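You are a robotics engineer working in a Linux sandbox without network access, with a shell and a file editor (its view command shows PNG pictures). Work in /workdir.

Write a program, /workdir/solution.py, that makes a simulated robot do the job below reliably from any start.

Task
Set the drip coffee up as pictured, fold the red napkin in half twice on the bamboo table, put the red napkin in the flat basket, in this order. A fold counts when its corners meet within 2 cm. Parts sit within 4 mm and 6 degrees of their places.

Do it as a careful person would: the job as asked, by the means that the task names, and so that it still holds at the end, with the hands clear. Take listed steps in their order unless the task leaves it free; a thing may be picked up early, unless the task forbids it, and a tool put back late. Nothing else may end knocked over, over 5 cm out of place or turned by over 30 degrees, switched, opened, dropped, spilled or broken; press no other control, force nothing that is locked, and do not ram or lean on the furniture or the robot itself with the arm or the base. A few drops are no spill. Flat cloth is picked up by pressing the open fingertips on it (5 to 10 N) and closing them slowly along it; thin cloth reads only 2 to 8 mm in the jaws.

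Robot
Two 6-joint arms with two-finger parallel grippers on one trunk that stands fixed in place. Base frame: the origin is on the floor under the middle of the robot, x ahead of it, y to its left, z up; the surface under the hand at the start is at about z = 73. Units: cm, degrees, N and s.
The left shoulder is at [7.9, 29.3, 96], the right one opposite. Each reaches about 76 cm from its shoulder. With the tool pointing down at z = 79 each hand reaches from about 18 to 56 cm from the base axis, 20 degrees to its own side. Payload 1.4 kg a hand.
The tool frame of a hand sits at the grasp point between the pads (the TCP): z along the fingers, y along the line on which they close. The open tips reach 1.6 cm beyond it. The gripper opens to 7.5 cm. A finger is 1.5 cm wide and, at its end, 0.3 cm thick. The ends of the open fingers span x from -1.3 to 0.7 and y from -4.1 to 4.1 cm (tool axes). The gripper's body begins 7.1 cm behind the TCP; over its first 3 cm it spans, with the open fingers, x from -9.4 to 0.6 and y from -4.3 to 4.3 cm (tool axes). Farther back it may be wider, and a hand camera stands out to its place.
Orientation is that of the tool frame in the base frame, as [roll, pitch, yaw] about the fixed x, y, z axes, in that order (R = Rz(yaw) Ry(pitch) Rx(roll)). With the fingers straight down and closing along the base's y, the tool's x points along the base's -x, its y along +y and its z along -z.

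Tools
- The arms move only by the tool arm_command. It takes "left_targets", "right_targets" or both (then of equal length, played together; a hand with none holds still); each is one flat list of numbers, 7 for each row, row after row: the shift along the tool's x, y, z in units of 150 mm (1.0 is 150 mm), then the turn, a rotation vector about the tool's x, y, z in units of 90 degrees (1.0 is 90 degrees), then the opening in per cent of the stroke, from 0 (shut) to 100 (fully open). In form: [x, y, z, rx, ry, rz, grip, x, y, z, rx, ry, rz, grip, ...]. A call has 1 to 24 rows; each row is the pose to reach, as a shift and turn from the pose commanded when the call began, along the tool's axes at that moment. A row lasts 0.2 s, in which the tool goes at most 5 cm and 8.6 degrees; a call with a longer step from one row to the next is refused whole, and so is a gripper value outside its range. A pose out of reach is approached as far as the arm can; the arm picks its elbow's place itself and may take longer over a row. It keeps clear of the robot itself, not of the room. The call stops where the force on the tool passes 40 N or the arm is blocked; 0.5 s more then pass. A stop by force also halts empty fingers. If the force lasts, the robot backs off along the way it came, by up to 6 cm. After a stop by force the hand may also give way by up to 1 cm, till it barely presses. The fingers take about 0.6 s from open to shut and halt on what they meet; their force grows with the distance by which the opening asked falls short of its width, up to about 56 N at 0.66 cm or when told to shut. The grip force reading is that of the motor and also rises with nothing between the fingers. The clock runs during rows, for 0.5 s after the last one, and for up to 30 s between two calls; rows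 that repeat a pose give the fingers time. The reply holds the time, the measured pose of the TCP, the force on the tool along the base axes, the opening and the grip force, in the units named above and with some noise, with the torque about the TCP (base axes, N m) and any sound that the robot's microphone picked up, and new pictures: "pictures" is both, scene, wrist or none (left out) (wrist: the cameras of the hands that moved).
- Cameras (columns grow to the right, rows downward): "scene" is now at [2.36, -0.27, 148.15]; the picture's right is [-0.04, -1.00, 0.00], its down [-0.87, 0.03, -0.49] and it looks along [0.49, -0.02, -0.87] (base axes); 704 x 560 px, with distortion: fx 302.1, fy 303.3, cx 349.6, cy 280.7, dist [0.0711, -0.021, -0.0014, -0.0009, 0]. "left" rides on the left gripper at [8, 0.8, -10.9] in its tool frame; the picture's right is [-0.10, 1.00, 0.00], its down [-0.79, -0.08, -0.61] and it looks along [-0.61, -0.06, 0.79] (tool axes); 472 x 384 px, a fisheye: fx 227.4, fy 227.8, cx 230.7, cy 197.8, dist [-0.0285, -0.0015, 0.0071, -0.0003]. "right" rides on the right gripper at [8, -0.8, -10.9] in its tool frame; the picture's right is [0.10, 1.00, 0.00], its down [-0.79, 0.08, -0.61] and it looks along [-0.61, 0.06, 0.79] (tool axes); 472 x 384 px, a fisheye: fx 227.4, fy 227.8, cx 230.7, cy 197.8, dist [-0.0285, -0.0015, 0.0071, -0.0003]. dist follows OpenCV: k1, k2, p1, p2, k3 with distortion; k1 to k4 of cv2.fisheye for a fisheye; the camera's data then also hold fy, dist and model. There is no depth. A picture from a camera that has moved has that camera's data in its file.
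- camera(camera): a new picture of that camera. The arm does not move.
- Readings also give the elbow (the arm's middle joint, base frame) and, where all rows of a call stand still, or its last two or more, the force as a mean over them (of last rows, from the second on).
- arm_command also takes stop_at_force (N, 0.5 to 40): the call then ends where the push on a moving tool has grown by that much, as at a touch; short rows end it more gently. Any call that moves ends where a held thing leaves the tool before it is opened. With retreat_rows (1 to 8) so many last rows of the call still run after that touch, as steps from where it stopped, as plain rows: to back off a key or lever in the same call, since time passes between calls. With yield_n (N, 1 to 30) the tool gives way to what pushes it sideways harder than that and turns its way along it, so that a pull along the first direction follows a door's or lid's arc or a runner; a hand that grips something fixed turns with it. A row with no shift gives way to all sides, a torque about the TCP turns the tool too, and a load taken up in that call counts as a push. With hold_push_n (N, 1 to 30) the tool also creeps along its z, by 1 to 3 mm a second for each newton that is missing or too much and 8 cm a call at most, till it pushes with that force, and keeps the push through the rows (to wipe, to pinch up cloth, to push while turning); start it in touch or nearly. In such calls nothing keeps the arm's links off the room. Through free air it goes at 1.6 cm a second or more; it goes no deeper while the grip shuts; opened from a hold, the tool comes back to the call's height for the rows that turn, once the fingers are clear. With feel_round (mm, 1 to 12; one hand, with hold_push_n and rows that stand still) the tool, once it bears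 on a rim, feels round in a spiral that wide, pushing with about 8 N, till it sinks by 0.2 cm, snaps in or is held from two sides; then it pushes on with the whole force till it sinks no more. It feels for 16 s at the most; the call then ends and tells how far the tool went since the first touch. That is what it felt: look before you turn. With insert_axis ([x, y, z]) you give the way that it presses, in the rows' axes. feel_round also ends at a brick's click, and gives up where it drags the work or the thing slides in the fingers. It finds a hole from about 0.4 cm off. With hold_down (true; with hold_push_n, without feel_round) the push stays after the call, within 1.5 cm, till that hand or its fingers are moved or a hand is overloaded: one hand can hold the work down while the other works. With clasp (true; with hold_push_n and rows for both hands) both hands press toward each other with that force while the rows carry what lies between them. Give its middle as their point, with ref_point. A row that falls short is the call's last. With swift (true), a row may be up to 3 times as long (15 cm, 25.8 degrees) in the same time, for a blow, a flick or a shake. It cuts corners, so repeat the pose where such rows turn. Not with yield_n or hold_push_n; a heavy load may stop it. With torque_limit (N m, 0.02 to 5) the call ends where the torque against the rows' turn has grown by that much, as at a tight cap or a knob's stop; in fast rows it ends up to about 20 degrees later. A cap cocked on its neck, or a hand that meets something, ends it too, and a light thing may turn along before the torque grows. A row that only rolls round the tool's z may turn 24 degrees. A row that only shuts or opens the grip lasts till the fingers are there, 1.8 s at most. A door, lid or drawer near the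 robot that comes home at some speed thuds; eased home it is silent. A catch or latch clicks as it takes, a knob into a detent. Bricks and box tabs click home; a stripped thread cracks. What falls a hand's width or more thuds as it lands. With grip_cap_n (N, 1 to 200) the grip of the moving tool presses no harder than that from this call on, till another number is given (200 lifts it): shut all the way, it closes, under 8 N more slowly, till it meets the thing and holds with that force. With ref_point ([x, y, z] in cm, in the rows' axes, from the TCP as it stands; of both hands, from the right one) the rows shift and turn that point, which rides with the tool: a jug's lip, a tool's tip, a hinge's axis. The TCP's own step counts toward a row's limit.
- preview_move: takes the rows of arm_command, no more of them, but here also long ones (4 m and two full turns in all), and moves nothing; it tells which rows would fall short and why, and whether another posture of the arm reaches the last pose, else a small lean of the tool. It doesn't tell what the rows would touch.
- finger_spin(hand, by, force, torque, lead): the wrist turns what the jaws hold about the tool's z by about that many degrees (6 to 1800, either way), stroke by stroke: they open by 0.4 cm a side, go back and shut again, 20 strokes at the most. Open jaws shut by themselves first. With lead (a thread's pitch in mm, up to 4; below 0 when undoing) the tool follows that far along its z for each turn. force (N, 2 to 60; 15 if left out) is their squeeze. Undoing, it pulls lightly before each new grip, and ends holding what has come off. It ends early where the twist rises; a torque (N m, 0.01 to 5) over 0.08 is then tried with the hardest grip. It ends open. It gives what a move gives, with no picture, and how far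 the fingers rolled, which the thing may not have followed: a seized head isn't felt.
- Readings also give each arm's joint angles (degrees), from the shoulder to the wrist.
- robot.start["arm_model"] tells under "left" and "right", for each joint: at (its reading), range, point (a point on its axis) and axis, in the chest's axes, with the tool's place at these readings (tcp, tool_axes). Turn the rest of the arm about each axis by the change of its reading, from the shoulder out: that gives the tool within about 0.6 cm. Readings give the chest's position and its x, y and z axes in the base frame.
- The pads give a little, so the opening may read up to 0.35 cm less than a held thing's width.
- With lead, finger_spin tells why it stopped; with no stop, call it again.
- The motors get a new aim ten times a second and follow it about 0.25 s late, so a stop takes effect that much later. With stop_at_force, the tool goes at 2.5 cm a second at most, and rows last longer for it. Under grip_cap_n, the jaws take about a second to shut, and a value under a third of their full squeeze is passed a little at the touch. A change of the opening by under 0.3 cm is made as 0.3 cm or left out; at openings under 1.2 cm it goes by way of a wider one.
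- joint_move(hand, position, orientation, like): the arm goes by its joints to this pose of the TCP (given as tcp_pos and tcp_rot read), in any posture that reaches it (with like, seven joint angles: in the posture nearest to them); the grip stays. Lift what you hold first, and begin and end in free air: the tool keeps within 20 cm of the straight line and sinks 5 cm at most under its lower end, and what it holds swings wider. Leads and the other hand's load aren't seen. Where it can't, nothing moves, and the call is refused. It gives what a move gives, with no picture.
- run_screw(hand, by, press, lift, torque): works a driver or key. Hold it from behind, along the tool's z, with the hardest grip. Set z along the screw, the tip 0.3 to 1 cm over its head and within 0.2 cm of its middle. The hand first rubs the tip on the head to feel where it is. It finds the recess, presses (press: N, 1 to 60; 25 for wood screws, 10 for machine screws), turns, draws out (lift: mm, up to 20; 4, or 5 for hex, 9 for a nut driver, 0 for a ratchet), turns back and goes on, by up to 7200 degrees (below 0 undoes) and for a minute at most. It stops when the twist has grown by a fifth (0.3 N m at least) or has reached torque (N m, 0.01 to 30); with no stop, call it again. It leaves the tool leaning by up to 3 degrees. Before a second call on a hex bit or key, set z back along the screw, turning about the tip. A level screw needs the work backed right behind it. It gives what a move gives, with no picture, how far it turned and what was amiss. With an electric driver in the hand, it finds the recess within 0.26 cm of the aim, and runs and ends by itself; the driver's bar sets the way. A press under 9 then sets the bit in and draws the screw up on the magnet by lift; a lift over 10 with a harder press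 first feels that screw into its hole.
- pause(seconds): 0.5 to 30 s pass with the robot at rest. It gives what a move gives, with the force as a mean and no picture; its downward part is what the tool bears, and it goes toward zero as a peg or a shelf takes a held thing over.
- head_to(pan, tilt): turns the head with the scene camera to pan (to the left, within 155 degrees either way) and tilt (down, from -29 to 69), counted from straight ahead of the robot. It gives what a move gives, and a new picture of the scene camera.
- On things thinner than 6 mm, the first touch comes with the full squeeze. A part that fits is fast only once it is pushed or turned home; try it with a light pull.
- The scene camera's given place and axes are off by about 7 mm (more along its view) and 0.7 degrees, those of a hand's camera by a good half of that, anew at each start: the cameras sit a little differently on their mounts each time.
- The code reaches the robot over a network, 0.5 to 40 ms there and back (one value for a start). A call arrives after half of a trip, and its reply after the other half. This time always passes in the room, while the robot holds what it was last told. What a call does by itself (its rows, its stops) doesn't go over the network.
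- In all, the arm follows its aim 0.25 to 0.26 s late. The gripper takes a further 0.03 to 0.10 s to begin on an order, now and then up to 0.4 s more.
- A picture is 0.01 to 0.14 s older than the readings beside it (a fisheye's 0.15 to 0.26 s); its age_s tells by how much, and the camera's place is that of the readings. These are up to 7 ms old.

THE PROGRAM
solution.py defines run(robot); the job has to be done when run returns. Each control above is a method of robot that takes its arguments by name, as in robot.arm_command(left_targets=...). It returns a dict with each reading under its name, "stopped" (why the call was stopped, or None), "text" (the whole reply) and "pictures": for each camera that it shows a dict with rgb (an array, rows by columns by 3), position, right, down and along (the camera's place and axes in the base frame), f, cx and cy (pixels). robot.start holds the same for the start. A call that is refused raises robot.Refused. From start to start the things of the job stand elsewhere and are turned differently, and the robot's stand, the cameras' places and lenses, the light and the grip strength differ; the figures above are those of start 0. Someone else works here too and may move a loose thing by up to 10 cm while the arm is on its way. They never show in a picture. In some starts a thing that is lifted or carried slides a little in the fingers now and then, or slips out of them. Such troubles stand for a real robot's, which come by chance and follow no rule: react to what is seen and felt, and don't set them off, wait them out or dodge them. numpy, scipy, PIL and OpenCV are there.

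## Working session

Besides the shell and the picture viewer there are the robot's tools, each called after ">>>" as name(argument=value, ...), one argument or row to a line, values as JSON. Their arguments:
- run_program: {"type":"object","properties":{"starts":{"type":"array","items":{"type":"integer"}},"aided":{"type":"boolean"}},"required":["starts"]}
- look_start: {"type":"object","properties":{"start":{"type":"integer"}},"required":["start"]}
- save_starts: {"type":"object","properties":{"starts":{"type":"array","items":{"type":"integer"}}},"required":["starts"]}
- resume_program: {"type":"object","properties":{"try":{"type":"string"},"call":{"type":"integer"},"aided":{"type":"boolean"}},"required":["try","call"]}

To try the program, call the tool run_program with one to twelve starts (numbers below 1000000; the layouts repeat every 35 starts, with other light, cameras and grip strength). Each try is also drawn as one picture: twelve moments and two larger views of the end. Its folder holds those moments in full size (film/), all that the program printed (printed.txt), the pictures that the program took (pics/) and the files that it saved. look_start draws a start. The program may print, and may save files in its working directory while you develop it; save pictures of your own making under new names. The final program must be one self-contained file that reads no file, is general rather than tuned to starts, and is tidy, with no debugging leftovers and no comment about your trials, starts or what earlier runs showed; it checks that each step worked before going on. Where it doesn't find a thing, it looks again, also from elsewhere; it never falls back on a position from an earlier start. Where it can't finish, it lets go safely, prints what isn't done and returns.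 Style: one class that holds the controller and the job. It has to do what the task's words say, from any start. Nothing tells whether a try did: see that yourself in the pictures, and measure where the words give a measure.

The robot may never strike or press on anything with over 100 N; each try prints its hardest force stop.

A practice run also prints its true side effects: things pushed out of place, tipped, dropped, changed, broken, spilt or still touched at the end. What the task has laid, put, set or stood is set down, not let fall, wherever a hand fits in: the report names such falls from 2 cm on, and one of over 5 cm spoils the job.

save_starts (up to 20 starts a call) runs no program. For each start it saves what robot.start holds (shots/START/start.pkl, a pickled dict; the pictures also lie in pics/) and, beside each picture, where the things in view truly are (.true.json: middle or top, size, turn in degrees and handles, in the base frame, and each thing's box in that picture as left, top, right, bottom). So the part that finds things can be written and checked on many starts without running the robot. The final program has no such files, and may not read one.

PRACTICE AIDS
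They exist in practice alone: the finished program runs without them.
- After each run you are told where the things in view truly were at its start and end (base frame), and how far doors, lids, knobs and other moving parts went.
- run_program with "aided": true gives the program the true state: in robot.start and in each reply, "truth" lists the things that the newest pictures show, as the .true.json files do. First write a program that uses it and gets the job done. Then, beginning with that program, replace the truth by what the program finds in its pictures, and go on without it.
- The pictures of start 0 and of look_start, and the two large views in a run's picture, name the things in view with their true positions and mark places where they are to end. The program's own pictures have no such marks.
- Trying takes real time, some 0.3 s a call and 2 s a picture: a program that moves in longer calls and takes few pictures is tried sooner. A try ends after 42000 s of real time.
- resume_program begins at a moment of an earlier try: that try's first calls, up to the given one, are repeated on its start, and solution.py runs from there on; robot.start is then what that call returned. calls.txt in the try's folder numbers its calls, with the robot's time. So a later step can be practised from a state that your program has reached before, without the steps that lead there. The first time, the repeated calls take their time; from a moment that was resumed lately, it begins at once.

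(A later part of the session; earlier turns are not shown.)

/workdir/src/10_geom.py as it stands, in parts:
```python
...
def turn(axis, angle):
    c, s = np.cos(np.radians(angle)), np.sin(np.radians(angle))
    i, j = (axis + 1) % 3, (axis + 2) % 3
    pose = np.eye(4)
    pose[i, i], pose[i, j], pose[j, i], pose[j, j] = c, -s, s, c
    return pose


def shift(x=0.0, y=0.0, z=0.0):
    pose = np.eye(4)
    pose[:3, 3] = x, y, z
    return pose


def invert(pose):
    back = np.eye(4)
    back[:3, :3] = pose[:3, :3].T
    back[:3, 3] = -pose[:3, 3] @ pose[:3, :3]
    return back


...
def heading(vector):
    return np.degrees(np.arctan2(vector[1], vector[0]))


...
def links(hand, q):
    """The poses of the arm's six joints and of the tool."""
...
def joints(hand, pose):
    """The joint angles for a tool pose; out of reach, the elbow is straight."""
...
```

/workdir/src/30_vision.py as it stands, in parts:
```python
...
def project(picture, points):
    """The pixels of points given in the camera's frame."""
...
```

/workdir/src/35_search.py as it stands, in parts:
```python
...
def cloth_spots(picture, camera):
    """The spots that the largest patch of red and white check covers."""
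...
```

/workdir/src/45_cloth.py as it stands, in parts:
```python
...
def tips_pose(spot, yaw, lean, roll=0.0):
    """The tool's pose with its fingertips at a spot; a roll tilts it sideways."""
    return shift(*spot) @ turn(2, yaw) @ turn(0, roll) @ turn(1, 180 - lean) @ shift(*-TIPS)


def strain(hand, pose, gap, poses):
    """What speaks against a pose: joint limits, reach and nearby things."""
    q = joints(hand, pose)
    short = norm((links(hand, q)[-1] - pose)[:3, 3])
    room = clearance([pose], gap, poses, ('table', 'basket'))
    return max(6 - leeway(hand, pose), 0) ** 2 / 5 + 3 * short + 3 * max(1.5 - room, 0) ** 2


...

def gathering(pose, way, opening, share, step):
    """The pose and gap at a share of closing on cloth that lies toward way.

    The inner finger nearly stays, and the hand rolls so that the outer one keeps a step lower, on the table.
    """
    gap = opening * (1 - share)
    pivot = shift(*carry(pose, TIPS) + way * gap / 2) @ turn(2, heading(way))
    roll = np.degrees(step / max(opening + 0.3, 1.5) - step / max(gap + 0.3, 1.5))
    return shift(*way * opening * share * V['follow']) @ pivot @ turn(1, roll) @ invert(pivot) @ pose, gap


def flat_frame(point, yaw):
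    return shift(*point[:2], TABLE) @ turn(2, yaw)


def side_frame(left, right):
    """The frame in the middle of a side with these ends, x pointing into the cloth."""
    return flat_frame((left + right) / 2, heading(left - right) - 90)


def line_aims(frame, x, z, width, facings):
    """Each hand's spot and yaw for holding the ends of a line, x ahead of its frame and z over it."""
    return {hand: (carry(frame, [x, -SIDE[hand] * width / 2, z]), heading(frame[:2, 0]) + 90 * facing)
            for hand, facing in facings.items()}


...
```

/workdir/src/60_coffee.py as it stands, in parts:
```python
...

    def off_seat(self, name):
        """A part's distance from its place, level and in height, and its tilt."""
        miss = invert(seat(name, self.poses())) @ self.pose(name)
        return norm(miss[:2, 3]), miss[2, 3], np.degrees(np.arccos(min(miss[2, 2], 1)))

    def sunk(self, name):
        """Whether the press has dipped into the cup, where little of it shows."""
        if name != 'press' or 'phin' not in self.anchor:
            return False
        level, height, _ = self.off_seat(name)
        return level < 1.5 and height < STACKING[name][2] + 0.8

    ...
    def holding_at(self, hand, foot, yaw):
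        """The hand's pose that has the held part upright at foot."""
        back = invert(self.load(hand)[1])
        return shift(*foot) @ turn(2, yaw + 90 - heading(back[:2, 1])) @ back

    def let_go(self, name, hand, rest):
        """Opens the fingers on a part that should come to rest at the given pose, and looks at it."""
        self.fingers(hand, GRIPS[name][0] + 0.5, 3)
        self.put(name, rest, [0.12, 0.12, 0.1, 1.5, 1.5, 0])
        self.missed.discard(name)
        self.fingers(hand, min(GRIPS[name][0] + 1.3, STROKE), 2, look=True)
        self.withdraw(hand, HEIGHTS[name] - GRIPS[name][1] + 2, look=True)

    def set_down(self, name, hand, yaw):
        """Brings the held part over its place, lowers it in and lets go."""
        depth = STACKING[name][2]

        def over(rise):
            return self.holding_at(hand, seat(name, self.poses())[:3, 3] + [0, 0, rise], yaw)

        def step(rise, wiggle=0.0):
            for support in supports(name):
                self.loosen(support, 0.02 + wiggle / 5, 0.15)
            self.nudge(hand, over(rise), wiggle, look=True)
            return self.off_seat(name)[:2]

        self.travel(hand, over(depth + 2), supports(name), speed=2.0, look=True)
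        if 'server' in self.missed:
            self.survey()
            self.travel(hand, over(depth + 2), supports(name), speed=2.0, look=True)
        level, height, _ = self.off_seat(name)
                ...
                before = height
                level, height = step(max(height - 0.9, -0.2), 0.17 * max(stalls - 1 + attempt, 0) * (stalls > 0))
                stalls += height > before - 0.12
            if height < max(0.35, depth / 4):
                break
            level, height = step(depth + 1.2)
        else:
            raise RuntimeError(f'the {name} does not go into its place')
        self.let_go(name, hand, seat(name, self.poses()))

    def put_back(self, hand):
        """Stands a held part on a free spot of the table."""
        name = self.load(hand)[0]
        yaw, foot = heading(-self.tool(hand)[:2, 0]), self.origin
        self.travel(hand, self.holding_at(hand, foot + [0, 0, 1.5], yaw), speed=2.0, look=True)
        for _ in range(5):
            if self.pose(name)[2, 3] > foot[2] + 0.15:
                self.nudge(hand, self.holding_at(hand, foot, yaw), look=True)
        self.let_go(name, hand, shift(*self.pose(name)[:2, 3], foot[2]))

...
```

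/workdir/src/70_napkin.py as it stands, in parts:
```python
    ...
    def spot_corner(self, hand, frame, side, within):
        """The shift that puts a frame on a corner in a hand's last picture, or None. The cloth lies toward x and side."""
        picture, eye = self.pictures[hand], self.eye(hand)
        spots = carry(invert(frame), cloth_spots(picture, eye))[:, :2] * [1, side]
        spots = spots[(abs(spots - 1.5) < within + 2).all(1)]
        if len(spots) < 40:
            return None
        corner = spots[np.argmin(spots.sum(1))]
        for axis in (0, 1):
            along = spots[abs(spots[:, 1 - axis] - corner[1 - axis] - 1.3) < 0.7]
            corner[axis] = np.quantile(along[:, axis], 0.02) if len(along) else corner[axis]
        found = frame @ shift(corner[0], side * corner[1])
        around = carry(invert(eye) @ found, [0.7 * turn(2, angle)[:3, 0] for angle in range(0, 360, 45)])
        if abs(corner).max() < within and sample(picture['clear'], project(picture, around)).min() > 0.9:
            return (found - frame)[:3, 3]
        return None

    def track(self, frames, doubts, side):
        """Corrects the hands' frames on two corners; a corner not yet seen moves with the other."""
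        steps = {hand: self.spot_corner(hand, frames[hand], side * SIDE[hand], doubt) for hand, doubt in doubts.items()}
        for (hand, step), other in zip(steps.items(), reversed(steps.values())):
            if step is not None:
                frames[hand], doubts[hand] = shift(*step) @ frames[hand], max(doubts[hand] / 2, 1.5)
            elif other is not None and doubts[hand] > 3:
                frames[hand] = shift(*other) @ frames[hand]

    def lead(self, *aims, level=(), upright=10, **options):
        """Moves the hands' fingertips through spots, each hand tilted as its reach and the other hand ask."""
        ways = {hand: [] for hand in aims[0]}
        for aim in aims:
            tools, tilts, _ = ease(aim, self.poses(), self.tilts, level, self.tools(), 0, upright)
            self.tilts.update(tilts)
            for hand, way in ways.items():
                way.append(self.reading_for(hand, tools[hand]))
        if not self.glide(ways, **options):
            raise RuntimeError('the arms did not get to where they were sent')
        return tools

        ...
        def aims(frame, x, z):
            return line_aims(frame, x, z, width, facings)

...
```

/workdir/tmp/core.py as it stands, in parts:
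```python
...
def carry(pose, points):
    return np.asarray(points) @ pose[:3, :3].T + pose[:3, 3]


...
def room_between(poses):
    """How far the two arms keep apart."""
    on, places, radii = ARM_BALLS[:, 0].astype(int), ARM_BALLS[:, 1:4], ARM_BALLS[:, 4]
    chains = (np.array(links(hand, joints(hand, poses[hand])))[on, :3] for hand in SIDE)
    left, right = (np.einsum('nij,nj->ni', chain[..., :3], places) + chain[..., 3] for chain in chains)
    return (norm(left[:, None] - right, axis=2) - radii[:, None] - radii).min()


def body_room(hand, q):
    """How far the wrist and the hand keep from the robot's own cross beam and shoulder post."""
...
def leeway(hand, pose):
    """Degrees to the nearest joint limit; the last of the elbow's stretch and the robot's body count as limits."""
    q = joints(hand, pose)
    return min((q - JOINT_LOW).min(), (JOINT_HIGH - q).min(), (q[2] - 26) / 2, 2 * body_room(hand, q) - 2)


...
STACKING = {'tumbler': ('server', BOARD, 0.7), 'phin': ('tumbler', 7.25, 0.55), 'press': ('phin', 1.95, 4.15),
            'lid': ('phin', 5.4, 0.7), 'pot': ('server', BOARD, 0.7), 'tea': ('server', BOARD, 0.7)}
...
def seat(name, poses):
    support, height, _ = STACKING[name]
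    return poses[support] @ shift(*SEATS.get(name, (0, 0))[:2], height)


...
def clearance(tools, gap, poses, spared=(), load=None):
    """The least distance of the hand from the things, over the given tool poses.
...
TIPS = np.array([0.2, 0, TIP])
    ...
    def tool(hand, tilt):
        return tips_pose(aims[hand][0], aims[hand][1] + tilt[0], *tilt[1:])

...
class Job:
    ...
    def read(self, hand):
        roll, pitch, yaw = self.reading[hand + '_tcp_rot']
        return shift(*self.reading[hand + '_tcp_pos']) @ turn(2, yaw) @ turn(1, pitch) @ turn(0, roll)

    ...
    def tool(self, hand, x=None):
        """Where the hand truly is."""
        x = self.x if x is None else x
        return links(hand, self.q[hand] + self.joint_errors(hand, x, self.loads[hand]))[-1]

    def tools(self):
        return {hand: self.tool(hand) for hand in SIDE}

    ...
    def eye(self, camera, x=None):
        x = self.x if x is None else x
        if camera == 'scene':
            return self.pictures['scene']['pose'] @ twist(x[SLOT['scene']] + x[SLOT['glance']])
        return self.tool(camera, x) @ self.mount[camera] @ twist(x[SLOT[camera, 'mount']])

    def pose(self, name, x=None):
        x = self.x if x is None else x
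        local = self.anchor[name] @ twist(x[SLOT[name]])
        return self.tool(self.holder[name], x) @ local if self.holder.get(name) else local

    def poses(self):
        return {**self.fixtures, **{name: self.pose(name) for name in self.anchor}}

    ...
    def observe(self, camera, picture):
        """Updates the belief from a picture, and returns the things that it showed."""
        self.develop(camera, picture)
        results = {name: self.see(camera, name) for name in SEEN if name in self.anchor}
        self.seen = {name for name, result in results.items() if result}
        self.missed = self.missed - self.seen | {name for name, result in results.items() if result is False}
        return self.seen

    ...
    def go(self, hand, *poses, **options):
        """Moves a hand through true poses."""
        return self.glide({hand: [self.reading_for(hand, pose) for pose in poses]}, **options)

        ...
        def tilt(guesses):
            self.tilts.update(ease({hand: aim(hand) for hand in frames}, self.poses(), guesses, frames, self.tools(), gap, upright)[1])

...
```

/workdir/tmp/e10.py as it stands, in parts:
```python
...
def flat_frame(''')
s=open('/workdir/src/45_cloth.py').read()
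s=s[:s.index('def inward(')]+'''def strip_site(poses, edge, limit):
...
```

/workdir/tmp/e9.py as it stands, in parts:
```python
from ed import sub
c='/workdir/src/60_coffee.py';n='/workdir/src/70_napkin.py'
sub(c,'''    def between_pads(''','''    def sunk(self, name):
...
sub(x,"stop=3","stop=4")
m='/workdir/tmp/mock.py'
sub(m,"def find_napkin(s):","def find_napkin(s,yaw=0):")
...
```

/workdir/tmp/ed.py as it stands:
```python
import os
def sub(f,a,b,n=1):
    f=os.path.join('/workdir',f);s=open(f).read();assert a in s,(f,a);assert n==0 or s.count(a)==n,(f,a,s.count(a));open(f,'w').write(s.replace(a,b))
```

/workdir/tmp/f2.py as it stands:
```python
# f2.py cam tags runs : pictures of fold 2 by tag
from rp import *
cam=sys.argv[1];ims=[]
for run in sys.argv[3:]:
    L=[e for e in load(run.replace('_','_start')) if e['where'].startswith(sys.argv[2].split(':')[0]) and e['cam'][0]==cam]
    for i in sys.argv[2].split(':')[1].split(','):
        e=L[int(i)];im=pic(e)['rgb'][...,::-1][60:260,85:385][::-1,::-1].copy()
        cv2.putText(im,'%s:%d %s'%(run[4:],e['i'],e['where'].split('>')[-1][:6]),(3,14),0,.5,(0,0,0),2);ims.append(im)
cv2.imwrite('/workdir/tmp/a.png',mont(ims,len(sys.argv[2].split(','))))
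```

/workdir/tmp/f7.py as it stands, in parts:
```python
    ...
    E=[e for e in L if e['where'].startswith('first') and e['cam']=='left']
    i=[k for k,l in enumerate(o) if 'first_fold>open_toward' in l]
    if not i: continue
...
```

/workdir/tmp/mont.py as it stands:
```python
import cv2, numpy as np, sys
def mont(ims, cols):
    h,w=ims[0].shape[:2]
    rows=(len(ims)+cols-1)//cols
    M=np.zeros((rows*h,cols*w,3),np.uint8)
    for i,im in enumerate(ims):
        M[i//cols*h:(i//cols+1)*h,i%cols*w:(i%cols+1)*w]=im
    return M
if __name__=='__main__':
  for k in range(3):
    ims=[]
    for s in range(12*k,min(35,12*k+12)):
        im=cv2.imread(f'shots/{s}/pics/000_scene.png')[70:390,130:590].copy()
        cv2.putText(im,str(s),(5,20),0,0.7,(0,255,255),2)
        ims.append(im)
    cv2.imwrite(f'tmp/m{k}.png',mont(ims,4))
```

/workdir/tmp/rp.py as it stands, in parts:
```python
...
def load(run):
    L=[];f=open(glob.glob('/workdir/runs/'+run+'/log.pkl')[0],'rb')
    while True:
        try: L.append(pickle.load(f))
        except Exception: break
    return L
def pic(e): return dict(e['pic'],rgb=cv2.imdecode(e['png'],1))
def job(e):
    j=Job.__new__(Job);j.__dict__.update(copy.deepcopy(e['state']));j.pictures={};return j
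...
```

```bash
cd /workdir/tmp; python3 - <<'E'
from ed import sub
f='/workdir/src/60_coffee.py'
sub(f,'''    def off_seat(self, name):
        """A part's distance from its place, level and in height, and its tilt."""
        miss = invert(seat(name, self.poses())) @ self.pose(name)''','''    def off_seat(self, name, aside=(0, 0, 0)):
        """A part's distance from its place, or from a spot aside of it, level and in height, and its tilt."""
        miss = invert(shift(*aside) @ seat(name, self.poses())) @ self.pose(name)''')
sub(f,'''        """Brings the held part over its place, lowers it in and lets go."""
        depth = STACKING[name][2]

        def over(rise):
            return self.holding_at(hand, seat(name, self.poses())[:3, 3] + [0, 0, rise], yaw)
''','''        """Brings the held part over its place, lowers it in and lets go.

        The hand's camera tells least how far away the part is, so further tries aim a little nearer and farther.
        """
        depth, aside = STACKING[name][2], np.zeros(3)

        def over(rise):
            return self.holding_at(hand, seat(name, self.poses())[:3, 3] + aside + [0, 0, rise], yaw)
''')
sub(f,"            return self.off_seat(name)[:2]\n","            return self.off_seat(name, aside)[:2]\n")
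s=open(f).read()
a=s.index("        level, height, _ = self.off_seat(name)\n        for attempt");b=s.index("        self.let_go(name, hand, seat(name, self.poses()))")
s=s[:a]+'''        for attempt, farther in enumerate((0, -0.2, 0.2, 0, -0.4, 0.4)):
            aside = farther * turn(2, yaw)[:3, 0]
            level, height, _ = self.off_seat(name, aside)
            for _ in range(7):
                if level < 0.1 and depth + 0.15 < height < depth + 1.0:
                    break
                level, height = step(max(depth + 0.6, height - 0.7))
            stalls = 0
            while height > (0.5 if name == 'press' else 0.15) and stalls < (1 if height < 0.3 else 3):
                before = height
                level, height = step(max(height - 0.9, -0.2), (0.2 + 0.04 * attempt) * stalls)
                stalls += height > before - 0.12
            if height < max(0.35, depth / 4):
                break
            self.go(hand, shift(z=max(depth + 1 - height, 0.8)) @ self.tool(hand), speed=0.7, look=True)
        else:
            raise RuntimeError(f'the {name} does not go into its place')
'''+s[b:]
open(f,'w').write(s)
sub(f,'''        yaw, foot = heading(-self.tool(hand)[:2, 0]), self.origin
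''','''        yaw, foot = heading(-self.tool(hand)[:2, 0]), self.origin
        self.go(hand, shift(z=STACKING[name][2] + 1.5) @ self.tool(hand), speed=1.0)
''')
E
grep -n "def tool_pose" -A4 ../src/10_geom.py; for s in 672 674; do echo $s; awk '/first_fold>pinch>rise l/,/first_fold>retire/' ../runs/035_start$s/out.txt | grep -v "obs\|NAP" | cut -c1-150 | sed -E 's/ w[0-9]+//; s/ +/ /g; s/first_fold>//'| head -24; grep "@ pressed" ../runs/035_start$s/out.txt | head -2; done; python3 f2.py l first:4,5,-6,-5,-4 035_672 035_674
```

```text
71:def tool_pose(point, yaw, lean=0.0):
72-    """Fingers down, then leaning so that they point toward the heading yaw."""
73-    return shift(*point) @ turn(2, yaw) @ turn(1, 180 - lean)
74-
75-
672
#200 t483 pinch>rise l 7 [25.62 21.02 76.52] lag [ 0. 0.25 -0.72] F [0.5, -1.2, 0.0] gap 0.2 60.1 
#200 t483 pinch>rise r 7 [22.65 -5.06 75.87] lag [ 0.52 0.35 -1.81] F [0.1, 1.1, -0.6] gap 0.2 35.8 
#204 t492 lead l 27 [ 29.66 21.16 104. ] lag [ 0.07 -0.35 -0.27] F [-0.3, -1.0, -0.9] gap 0.2 59.6 
#204 t492 lead r 27 [ 28.28 -5.77 104.3 ] lag [-0.02 0.38 0.02] F [-0.4, 0.8, 0.1] gap 0.2 36.3 
#206 t498 lead l 27 [ 53.31 14.67 104.26] lag [-0.04 0.01 0.09] F [0.7, -0.1, 0.2] gap 0.18 60.1 
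#206 t498 lead r 27 [ 26.57 9.04 104.33] lag [-0.08 -0.11 -0.01] F [0.1, -0.6, -0.1] gap 0.2 36.1 
#208 t505 lead l 27 [56.8 -3.23 85.12] lag [-0.15 0.26 0.02] F [-0.4, 0.3, 0.8] gap 0.18 59.9 
#208 t505 lead r 27 [30.01 -8.85 85.24] lag [ 0.14 0.18 -0.09] F [0.7, 0.5, -0.1] gap 0.2 35.6 
 hem l 6 from [55.69 12.63] by [ 0.82 -2.5 0. ]
 hem r 6 from [25.85 7.37] by [1.13 0.06 0. ]
#209 t508 lead l 9 [56.66 -2.76 83.72] lag [-0.11 0.04 0.09] F [0.1, 0.0, 0.5] gap 0.18 59.6 
#209 t508 lead r 9 [30.5 -3.66 83.17] lag [ 0.08 -0.01 0.12] F [0.2, 0.0, -0.7] gap 0.2 36.4 
 hem l 3.0 from [56.51 10.13] by [0.2 0.01 0. ]
 hem r 3.0 from [26.98 7.43] by [-0.08 0.02 0. ]
#210 t511 lead l 10 [56.39 3.22 79.71] lag [-0.06 -0.23 0.18] F [-1.5, 0.8, 0.0] gap 0.18 60.2 
#210 t511 lead r 10 [29.63 2.35 79.7 ] lag [ 0.28 -0.14 0.08] F [-2.0, -1.9, -0.3] gap 0.2 35.6 
 hem l 1.5 from [56.71 10.14] by [0.44 0.08 0. ]
 hem r 1.5 from [26.9 7.45] by [0.08 0.08 0. ]
#211 t515 lead l 17 [53.73 6.6 77.21] lag [-0. 0.05 -0. ] F [-0.3, 0.3, 0.0] gap 0.18 59.9 
#211 t515 lead r 17 [29.13 4.38 77.59] lag [ 0.02 -0.08 0.01] F [-0.5, 1.0, 0.2] gap 0.2 36.3 
#212 t516 lead l 1 [53.73 6.36 77.44] lag [0.06 0.04 0.2 ] F [-1.2, 1.0, 0.3] gap 0.18 60.3 
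#212 t516 lead r 1 [29.32 4.3 77.59] lag [ 0.02 -0.02 0.02] F [0.6, -0.2, 0.2] gap 0.2 36.9 
#213 t517 align>nudge l 4 [53.81 6.27 77.51] lag [0. 0. 0.] F [-0.9, 0.4, 0.0] gap 0.18 60.2 row 2 (row 2: the arm can't take that p
#214 t518 align>nudge l 4 [53.82 6.23 77.46] lag [0. 0. 0.] F [-0.2, 1.1, -0.1] gap 0.18 60.0 row 2 (row 2: the arm can't take that 
@ pressed l obs 151 miss [-0.06 -0.12] z -0.30 roll -0.1 [-21.   1.   0.]
@ pressed r obs 151 miss [0.09 0.02] z 0.11 roll 0.8 [-27.  -8.   0.]
674
#122 t280 pinch>rise l 7 [41.87 20.44 75.91] lag [-0.4 0.15 -1.75] F [-0.2, -0.3, -0.2] gap 0.18 50.4 
#122 t280 pinch>rise r 7 [38.57 -6.11 75.23] lag [ 0.04 -0.29 -2.37] F [-0.3, 0.3, -0.5] gap 0.19 35.7 
#125 t288 lead l 24 [ 47.36 19.86 104.2 ] lag [ 0.06 -0.3 -0.05] F [1.3, -0.9, 1.1] gap 0.18 50.2 
#125 t288 lead r 24 [ 43.56 -7.15 104.23] lag [-0.07 0.23 -0.01] F [-1.9, -1.7, -1.5] gap 0.19 35.5 
#127 t295 lead l 27 [ 64.39 18.13 103.77] lag [-0.66 -0.29 -0.19] F [-2.2, -0.2, -0.6] gap 0.19 50.7 
#127 t295 lead r 27 [ 38.95 12.67 103.9 ] lag [ 0.65 -0.17 -0.09] F [1.2, 0.8, 0.0] gap 0.19 35.3 
#129 t302 lead l 27 [67.76 -0.16 84.64] lag [-0.57 -0.26 -0.11] F [-1.6, 0.3, 0.0] gap 0.19 51.0 
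#129 t302 lead r 27 [42.56 -5.21 85.58] lag [0.88 0.27 0.51] F [1.0, 0.6, 0.4] gap 0.19 35.3 
 hem l 6 from [67.79 16.63] by [ 0.03 -5.96 0. ]
 hem r 6 from [37.95 11.37] by [ 0.33 -2.3 0. ]
#130 t304 lead l 9 [67.43 -2.16 82.65] lag [-0.32 -0.16 0.17] F [-0.3, -0.3, -0.5] gap 0.19 51.3 
#130 t304 lead r 9 [41.81 -2.48 83.21] lag [ 0.49 -0.12 0.24] F [-0.5, 0.3, 0.0] gap 0.19 35.8 
 hem l 3.0 from [67.82 10.67] by None
 hem r 3.0 from [38.28 9.07] by [-0.1 0.12 0. ]
#131 t307 lead l 9 [66.64 3.88 79.26] lag [-0.42 -0.2 0.01] F [-1.8, -0.1, 0.6] gap 0.19 50.9 
#131 t307 lead r 9 [40.62 3.67 79.68] lag [ 0.58 -0.07 0.29] F [1.0, -0.3, 0.2] gap 0.19 35.5 
 hem l 3.0 from [67.82 10.67] by None
 hem r 1.5 from [38.18 9.19] by [-0.11 0.15 0. ]
#132 t310 lead l 10 [66.25 5.81 76.8 ] lag [-0.63 -0.11 -0.2 ] F [-0.6, -0.6, 0.4] gap 0.19 50.4 
#132 t310 lead r 10 [40.29 5.98 78.1 ] lag [ 0.91 -0.03 0.75] F [1.2, 0.0, 0.1] gap 0.19 35.3 
#133 t311 lead l 5 [65.6 5.7 77.23] lag [-0.13 -0.05 -0.12] F [-2.4, 0.2, 0.2] gap 0.19 50.7 
#133 t311 lead r 5 [40.23 6.09 77.43] lag [-0.01 0.07 0.12] F [0.0, 0.7, -0.4] gap 0.19 35.4 
#134 t313 open_toward l 5 [65.31 6.38 76.76] lag [-0.28 -0.22 -0.56] F [1.0, -1.3, 0.6] gap 2.99 0.0 
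#134 t313 open_toward r 5 [40.2 6.71 77.3 ] lag [-0.08 -0.01 0. ] F [-1.7, -0.3, 0.0] gap 2.98 0.1 
@ pressed l obs 90 miss [-0.01  0.04] z 0.06 roll 1.0 [0. 7. 0.]
@ pressed r obs 90 miss [-0.    0.02] z -0.05 roll 1.0 [0. 7. 0.]
```

View /workdir/tmp/a.png

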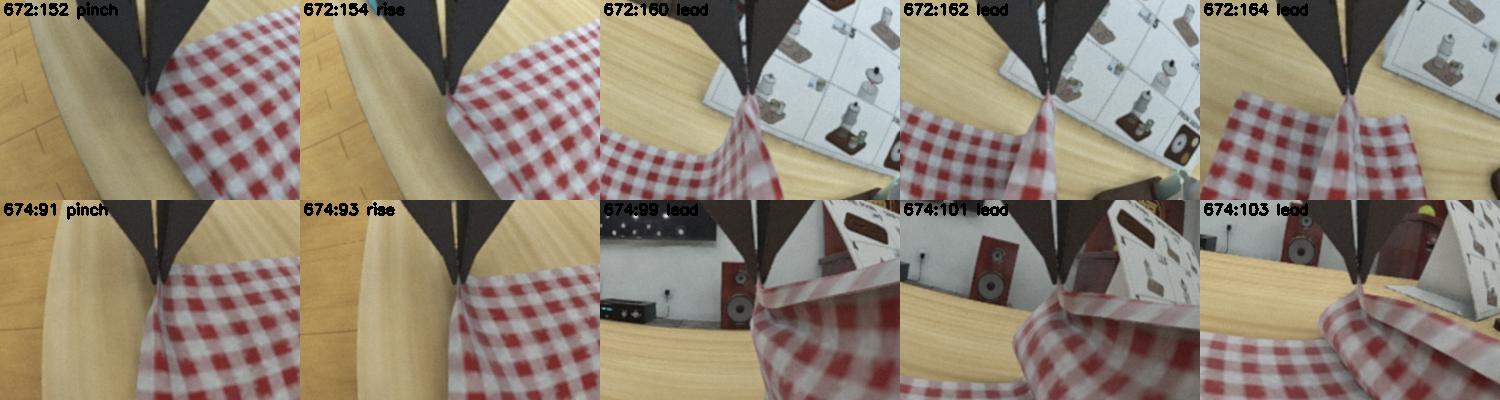

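```bash
cd /workdir/tmp; sed -n '/^GRID\|^PITCH/p;/^def from_above/,/^def /p' ../src/35_search.py; python3 - <<'E'
from rp import *
L=load('035_start674');ims=[]
for i in (99,101,103):
    e=L[i];j=job(e);j.observe('left',pic(e));p=j.pictures['left'];eye=j.eye('left')
    im=np.ascontiguousarray(p['rgb'][...,::-1]);S=cloth_spots(p,eye)
    for u in project(p,carry(invert(eye),S[::7])): cv2.circle(im,tuple(int(v) for v in u),0,(255,0,0),-1)
    im[p['clear']<.5]//=2
    C=np.array(e['state']['truth']['red napkin']['own_corners']);print(C[3],C[2],j.tilts)
    cv2.circle(im,tuple(int(v) for v in project(p,carry(invert(eye),C[3]))),4,(0,255,0),1)
    ims.append(im[::-1,::-1])
cv2.imwrite('a.png',mont(ims,3))
L=load('035_start672')
for i in (160,162,164,166):
    e=L[i];j=job(e);print(i,j.tilts,j.q['left'],carry(j.tool('left'),TIPS),leeway('left',j.tool('left')),body_room('left',j.q['left']),room_between(j.tools()),clearance([j.tool('left')],0,j.poses(),('table','basket')))
E
```

```text
PITCH = 0.2
GRID = np.dstack(np.meshgrid(np.arange(12, 85, PITCH), np.arange(-68, 58, PITCH), TABLE + 0.2, indexing='ij'))
def from_above(picture, camera):
    """The picture's planes at the grid's spots, with colours beyond the table's, and where they can be seen."""
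    pixels = project(picture, carry(invert(camera), GRID))
    return sample(picture['planes'], pixels) - picture['tint'], sample(picture['clear'], pixels) > 0.9


def cloth_spots(picture, camera):
[68.3 15.9 73.1] [38.6 10.2 73.1] {'left': array([-15.,  58.,  -6.]), 'right': array([ 0., 25., 12.])}
[68.4 15.8 73.1] [38.6 10.3 73.1] {'left': array([-27.,  55., -18.]), 'right': array([ 0., 25., 12.])}
[68.4 15.7 73.1] [38.6 10.3 73.1] {'left': array([-27.,  46., -15.]), 'right': array([ 0., 28., 12.])}
160 {'left': array([  0.,  19., -27.]), 'right': array([ 0., 13.,  0.])} [28.   63.74 39.84 44.54 81.89 42.85] [57.25 -3.87 83.71] 7.682415519500147 28.281274189374948 4.608898460417746 6.527633778516724
162 {'left': array([  0.,  10., -36.]), 'right': array([ 0., 10.,  0.])} [23.17 67.85 39.91 41.64 66.88 40.59] [57.26 -3.15 81.58] 7.708548190226136 29.097891347117823 4.505567022772277 4.562671865133468
164 {'left': array([  3.,  10., -21.]), 'right': array([0., 7., 0.])} [20.88 69.16 40.82 48.8  77.65 35.79] [56.6   2.66 78.21] 7.938560510780057 28.405087679492304 4.254265413524316 4.178459415824783
166 {'left': array([27., 10.,  0.]), 'right': array([-48.,  -5.,   0.])} [23.75 79.74 21.46 73.94 97.47 58.12] [53.8   6.63 75.59] -1.7225644416765107 27.50306315860442 3.5383232257260717 4.969689639195045
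```

View /workdir/tmp/a.png

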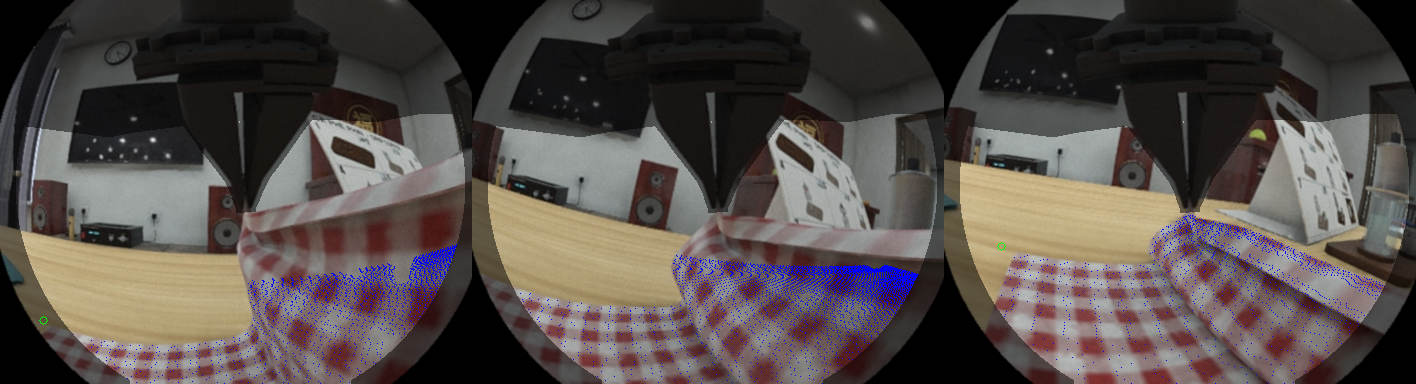

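```bash
cd /workdir/tmp; sed -n '1,30p' ../src/10_geom.py | head -32; sed -n '/^def links/,$p' ../src/10_geom.py; cat mock.py
```

```text
"""Sets up the drip coffee, folds the red napkin twice and lays it in the flat basket.

The arms' readings are off by degrees, so one Kalman filter holds the errors of the arms and the
cameras together with the poses of the things. Each picture updates it by fitting the things' edges.
Units are cm and degrees; a pose is a 4 x 4 matrix.
"""
import contextlib
import itertools

import cv2
import numpy as np
from numpy.linalg import norm

TABLE = 73.0
SIDE = {'left': -1, 'right': 1}
JOINT_LOW = np.array([-148, -88, 14, -88, 2, -118])
JOINT_HIGH = np.array([173, 118, 175, 88, 178, 118])
STROKE = 7.5
TIP = 1.6


# ---------------------------------------------------------------- poses and the arm's kinematics

def turn(axis, angle):
    c, s = np.cos(np.radians(angle)), np.sin(np.radians(angle))
    i, j = (axis + 1) % 3, (axis + 2) % 3
    pose = np.eye(4)
    pose[i, i], pose[i, j], pose[j, i], pose[j, j] = c, -s, s, c
    return pose

def links(hand, q):
    """The poses of the arm's six joints and of the tool."""
    s = SIDE[hand]
    steps = [shift(6, -30 * s, 96) @ turn(2, s * q[0]), shift(2) @ turn(1, q[1]),
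             shift(z=26.4) @ turn(1, q[2] - 90), shift(24.5, 0, 6) @ turn(1, q[3]),
             shift(7.4) @ turn(2, s * (90 - q[4])), turn(0, s * q[5]), FLANGE_TO_TOOL]
    return list(itertools.accumulate(steps, np.matmul))


def joints(hand, pose):
    """The joint angles for a tool pose; out of reach, the elbow is straight."""
    s = SIDE[hand]
    wrist = shift(-6, 30 * s, -96) @ pose @ invert(FLANGE_TO_TOOL)
    swing = heading(wrist[:2, 3])
    wrist = turn(2, -swing) @ wrist
    yaw, pitch = np.degrees(np.arcsin(np.clip(wrist[1, 0], -1, 1))), heading([wrist[0, 0], -wrist[2, 0]])
    roll = heading((turn(2, -yaw) @ turn(1, -pitch) @ wrist)[1:3, 1])
    out, _, up = wrist[:3, 3] - [2, 0, 0] - 7.4 * turn(1, pitch)[:3, 0]
    upper, fore = 26.4, np.hypot(24.5, 6)
    bend = np.arccos(np.clip((out ** 2 + up ** 2 - upper ** 2 - fore ** 2) / (2 * upper * fore), -1, 1))
    shoulder = heading([up, out]) - heading([upper + fore * np.cos(bend), fore * np.sin(bend)])
    elbow = np.degrees(bend) + heading([24.5, 6])
    return np.array([s * swing, shoulder, elbow, pitch - shoulder - elbow + 90, 90 - s * yaw, s * roll])


# The robot keeps balls of these radii round its wrist, gripper, fingers and camera clear of itself.
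GUARD = np.array([6.5, 8.5, 8.8, 7, 4.4])
# An arm's shape as balls: the link that each rides on, its place there and its radius.
ARM_BALLS = np.array([[1, 0, 0, 22, 6.5], [2, 2, 0, 5, 7.5], [2, 11, 0, 6, 5.5], [2, 19, 0, 6, 5.3], [3, 1, 0, 0.5, 5.2],
                      [4, 0, 0, 6, 4.3], [4, 0, 0, 0, 4], [6, -4.4, 0, -15, 3.8], [6, -2, 0, -1.5, 2.2],
                      *([6, x, y, -7.5, 2.8] for x in (-2, -7) for y in (-3.5, 0, 3.5)),
                      [6, 9, 0, -12.4, 2.4], [6, 4, 0, -13, 1.5]])


def room_between(poses):
    """How far the two arms keep apart."""
    on, places, radii = ARM_BALLS[:, 0].astype(int), ARM_BALLS[:, 1:4], ARM_BALLS[:, 4]
    chains = (np.array(links(hand, joints(hand, poses[hand])))[on, :3] for hand in SIDE)
    left, right = (np.einsum('nij,nj->ni', chain[..., :3], places) + chain[..., 3] for chain in chains)
    return (norm(left[:, None] - right, axis=2) - radii[:, None] - radii).min()


def body_room(hand, q):
    """How far the wrist and the hand keep from the robot's own cross beam and shoulder post."""
    chain = links(hand, q)
    points = np.vstack([chain[3][:3, 3], chain[4][:3, 3], carry(chain[6], [[-4.4, 0, -9], [-2, 0, -3], [7, 0, -11]])])
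    beam = norm(np.maximum(abs(points - [0, 0, 83.2]) - [15, 42.5, 0.45], 0), axis=1)
    post = np.hypot(norm(points[:, :2] - [6, -30 * SIDE[hand]], axis=1) - 4, np.maximum(abs(points[:, 2] - 92) - 7, 0))
    return (np.minimum(beam, post) - GUARD).min()


def leeway(hand, pose):
    """Degrees to the nearest joint limit; the last of the elbow's stretch and the robot's body count as limits."""
    q = joints(hand, pose)
    return min((q - JOINT_LOW).min(), (JOINT_HIGH - q).min(), (q[2] - 26) / 2, 2 * body_room(hand, q) - 2)


def joint_loads(hand, q):
    """The torques (N m) of the arm's own weight."""
    chain = links(hand, q)
    spots = [link[:3, 3] for link in chain]
    masses = [(1, 1.5, (spots[1] + spots[2]) / 2), (2, 1.0, (spots[2] + spots[3]) / 2),
              (3, 0.5, (spots[3] + spots[4]) / 2), (5, 0.9, carry(chain[6], [-3, 0, -9]))]
    s = SIDE[hand]
    loads = []
    for i, (axis, sign) in enumerate([(2, s), (1, 1), (1, 1), (1, 1), (2, -s), (0, s)]):
        lever = sum(kg * (middle - spots[i]) for link, kg, middle in masses if link >= i)
        loads.append(sign * chain[i][:3, axis] @ np.cross(lever, [0, 0, -0.0981]))
    return np.array(loads)


def derive(function, x, used, step=0.01):
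    """A function's value and its Jacobian, which is worked out in the used columns only."""
    value = function(x)
    slope = np.zeros((len(value), len(x)))
    for i in used:
        moved = x.copy()
        moved[i] += step
        slope[:, i] = (function(moved) - value) / step
    return value, slope
# kinematic dry run of the napkin steps on layouts: worst joint leeway, hand-hand room, clearance
import sys,traceback
from plan2 import *
import core,re
src=open('/workdir/tmp/x2.py').read();V=eval(re.search(r'^V=(.*)$',src,re.M)[1]);core.V=V
def rpy(T):
    R=T[:3,:3];return [np.degrees(np.arctan2(R[2,1],R[2,2])),np.degrees(-np.arcsin(R[2,0])),np.degrees(np.arctan2(R[1,0],R[0,0]))]
class Fake:
    Refused=KeyError
    def __init__(s,P):
        s.P=P;s.T={h:tool_pose([22,-41*SIDE[h],100],-20*SIDE[h]) for h in SIDE};s.g={h:7.5 for h in SIDE};s.t=0;s.w={};s.start=s.rep();s.n=0
    def rep(s):
        r={'stopped':None,'text':'','clock':s.t,'pictures':{h:dict(position=[0,0,0],right=[1,0,0],down=[0,1,0],along=[0,0,1]) for h in (*SIDE,'scene')}}
        for h in SIDE: r.update({h+'_tcp_pos':s.T[h][:3,3],h+'_tcp_rot':rpy(s.T[h]),h+'_finger_gap':max(s.g[h],.2),h+'_joint angles':[0]*7,h+'_force':[0,0,0],h+'_moment':[0,0,0]})
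        return r
    def arm_command(s,left_targets=None,right_targets=None,**o):
        R={h:np.reshape(t,(-1,7)) for h,t in (('left',left_targets),('right',right_targets)) if t};T0=dict(s.T);s.n+=1
        w='>'.join(f.name for f in traceback.extract_stack() if f.name in Job.__dict__ and f.name not in('play','glide','go'))
        for i in range(len(next(iter(R.values())))):
            s.t+=.2
            for h,r in R.items():
                T=T0[h]@twist(r[i,:6]*np.repeat([15,90],3));d=untwist(invert(s.T[h])@T)
                if 'hold_push_n' not in o: assert norm(d[:3])<5 and norm(d[3:])<8.6,(w,d)
                if 'hold_push_n' in o: T=T@shift(z=max(carry(T,TIPS)[2]-73.1,0)/-T[2,2])
                s.T[h]=T;s.g[h]=r[i,6]*.075
                m=s.w.setdefault(w.split('>')[0],{})
                for k,v in ((h[0]+'lee',leeway(h,T)),(h[0]+'clr',clearance([T],s.g[h],s.P,('table','basket'))),('room',room_between(s.T))):
                    if v<m.get(k,(99,))[0]: m[k]=(v,w.split('>',1)[-1])
        return s.rep()
    def joint_move(s,**k): return s.rep()
    def head_to(s,**k): return s.rep()
class M(Job):
    def observe(s,*a): return set(FOUND)
    def spot_corner(s,h,f,*a): return np.zeros(3)
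    def lever(s,*a): return 0
    def find_napkin(s,yaw=0):
        F=s.last[0];s.k=getattr(s,'k',0)+1;B=carry(F,[7,15,0])[0]-max(V['far'],s.edge+18)
        C=carry(F,[[0,15,0],[0,-15,0],[15,-15,0],[15,15,0]] if s.k==1 else [[0,15-B,0],[0,-B,0],[15,-B,0],[15,15-B,0]])
        if 0:
            x,y,_=C.mean(0);C=carry(flat_frame([max(min(x,s.pose('server')[0,3]-19),s.edge+11),min(y,7)],-5),CORNERS/2)
        s.corners=cloth_corners(C,yaw)[0]
    def find_open_napkin(s): s.put('napkin',flat_frame(s.corners.mean(0),0),[0]*6);s.last=strip_site(s.poses(),s.edge,s.corners[:,1].max()),0
    def pressed(s,f,*a): pass
    def open_toward(s,hands,*a): s.note_=getattr(s,'note_','')+' '+str([s.tilts[h] for h in hands]).replace(' ','').replace('.','');Job.open_toward(s,hands,*a)
def dry(k,steps=('first_fold','second_fold','stow'),v=False):
    P,C,edge=world(k);f=Fake(P);j=M(f);j.x[:]=0;j.corners=C;j.edge=edge
    for n in FOUND: j.put(n,P[n],[0]*6)
    j.fixtures['card']=P['card'];out=''
    for st in steps:
        try: getattr(j,st)()
        except Exception: traceback.print_exc();break
        out+=' | '+st[:3]+' '+' '.join('%s %.1f %s'%(k,*x) for k,x in f.w[st].items() if x[0]<(2 if 'lee' in k else .3))
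        if v and st[0]=='f': out+=' at %s th%.0f'%(j.last[0][:2,3],heading(j.last[0][:2,1]))
    print(k,'t%.0f n%d'%(f.t,f.n),out,j.note_.replace('array',''),flush=True)
if __name__=='__main__':
    for a in sys.argv[1:]:
        if '=' in a: exec('V[%r]=%s'%tuple(a.split('=',1)))
        else: dry(int(a),v=True)
```

```bash
cd /workdir/tmp; python3 - <<'E'
from ed import sub
f='/workdir/src/45_cloth.py'
s=open(f).read()
a=s.index('def strain(');b=s.index('def gathering(')
s=s[:a]+'''def strains(hand, pose, gap, poses):
    """What speaks against a pose: joint limits, reach and nearby things."""
    short = norm((links(hand, joints(hand, pose))[-1] - pose)[:3, 3])
    room = clearance([pose], gap, poses, ('table', 'basket'))
    return np.array([max(6 - leeway(hand, pose), 0) / 2.2, 3 * short, 1.7 * max(1.5 - room, 0)])


def ease(aims, poses, guesses=None, level=(), fixed=None, gap=0.0, upright=10):
    """For each hand's spot and yaw, the tool's pose with the least swing, lean and roll that reach it with ease.

    Also returns these tilts. The hands in level keep both fingertips equally high. fixed holds the pose of a hand that stays.
    """
    def unpack(values):
        tilts = {hand: tilt * [1, 1, hand not in level] for hand, tilt in zip(aims, values.reshape(-1, 3))}
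        return {hand: tips_pose(spot, yaw + tilts[hand][0], *tilts[hand][1:]) for hand, (spot, yaw) in aims.items()}, tilts

    def faults(values):
        tools, tilts = unpack(values)
        both = {**(fixed or {}), **tools}
        parts = [[1.7 * max(margin - room_between(both), 0) if len(both) > 1 else 0]]
        for hand, tilt in tilts.items():
            parts += [(tilt - [0, upright, 0]) / ([15, 10, 1] if hand in level else [30, 40, 30]), strains(hand, tools[hand], gap, poses)]
        return np.concatenate(parts)

    margin = 1.8 + 0.15 * max(np.ptp([spot for spot, _ in aims.values()], axis=0).max() - 14, 0)
    starts = [np.ravel([(guesses or {}).get(hand, (0, upright, 0)) for hand in aims]), np.tile([0, 30, 0], len(aims))]
    fits = [least_squares(faults, start + 0.1, x_scale=10, ftol=0.01, max_nfev=15) for start in starts]
    return unpack(min(fits, key=lambda fit: fit.cost).x)


'''+s[b:]
a=s.index('def side_frame(');b=s.index('def line_aims(')
s=s[:a]+s[b:]
open(f,'w').write(s)
sub('/workdir/src/10_geom.py',"from numpy.linalg import norm\n","from numpy.linalg import norm\nfrom scipy.optimize import least_squares\n")
f='/workdir/src/70_napkin.py'
sub(f,"tools, tilts, _ = ease(","tools, tilts = ease(")
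sub(f,'''        around = carry(invert(eye) @ found, [0.7 * turn(2, angle)[:3, 0] for angle in range(0, 360, 45)])
''','''        around = carry(invert(eye) @ found, [[x, side * y, 0] for x, y in itertools.product((-0.9, 0, 1), repeat=2)])
''')
sub(f,'''                frames[hand] = shift(*other) @ frames[hand]''','''                frames[hand] = shift(*other) @ frames[hand]
            else:
                doubts[hand] = min(1.5 * doubts[hand], 6)''')
sub('/workdir/tmp/mock.py',"str([s.tilts[h] for h in hands])","str([s.tilts[h].round() for h in hands])")
E
cd ..; ./build.sh dbg vars x2; cd tmp; python3 - <<'E'
from rp import *
L=load('035_start674')
for i in (99,101,103):
    e=L[i];j=job(e);j.observe('left',pic(e));F=flat_frame([67.79,16.63],-80)
    print(j.spot_corner('left',F,-1,6))
E
time (python3 mock.py 0 6 7 9 > o1.txt & python3 mock.py 11 18 22 29 >o2.txt; wait); cat o1.txt o2.txt
```

```text
None
None
[-0.3  -2.51  0.  ]
0 t167 n83  | fir rlee -6.1 lead at [43. 24.] th10 | sec  | sto   [([-12,35,0]),([24,15,0])] [([0,30,0])] [([0,22,0])] [([-0,10,0])]
6 t164 n83  | fir llee -6.1 lead at [43. 10.] th10 | sec  | sto   [([-9,25,0]),([7,11,0])] [([0,30,0])] [([0,22,0])] [([-0,10,0])]
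7 t163 n83  | fir llee -6.1 lead rlee 0.1 pinch>press at [41. 10.] th10 | sec  | sto   [([-2,20,0]),([2,5,0])] [([-4,31,-4])] [([-0,22,0])] [([-0,10,0])]
9 t166 n84  | fir llee -6.1 lead at [53. 13.] th10 | sec  | sto   [([-21,36,0]),([32,36,0])] [([0,30,0])] [([0,22,0])] [([-1,20,0])]
11 t165 n82  | fir rlee -1.6 open_toward>open_toward at [43. 22.] th10 | sec  | sto   [([-6,28,0]),([0,10,0])] [([0,30,0])] [([0,22,0])] [([-0,10,0])]
18 t167 n82  | fir llee -6.1 lead rlee -6.1 lead at [53. 19.] th10 | sec rlee -6.0 retire>lead | sto   [([-16,32,-0]),([34,48,0])] [([0,30,-0])] [([-0,22,0])] [([-0,10,0])]
22 t166 n82  | fir llee -6.1 lead rlee -0.6 pinch>rise at [53. 21.] th10 | sec rlee -5.9 retire>lead | sto   [([-17,39,0]),([13,35,0])] [([-0,30,-2])] [([0,22,0])] [([0,10,0])]
29 t164 n84  | fir llee -6.1 lead rlee -0.2 pinch>press at [41. 12.] th10 | sec rclr -0.8 retire>lead | sto   [([-2,21,0]),([1,5,0])] [([-9,33,-5])] [([-0,22,0])] [([-0,10,0])]
real	0m28.669s
user	0m56.410s
sys	0m0.132s
```

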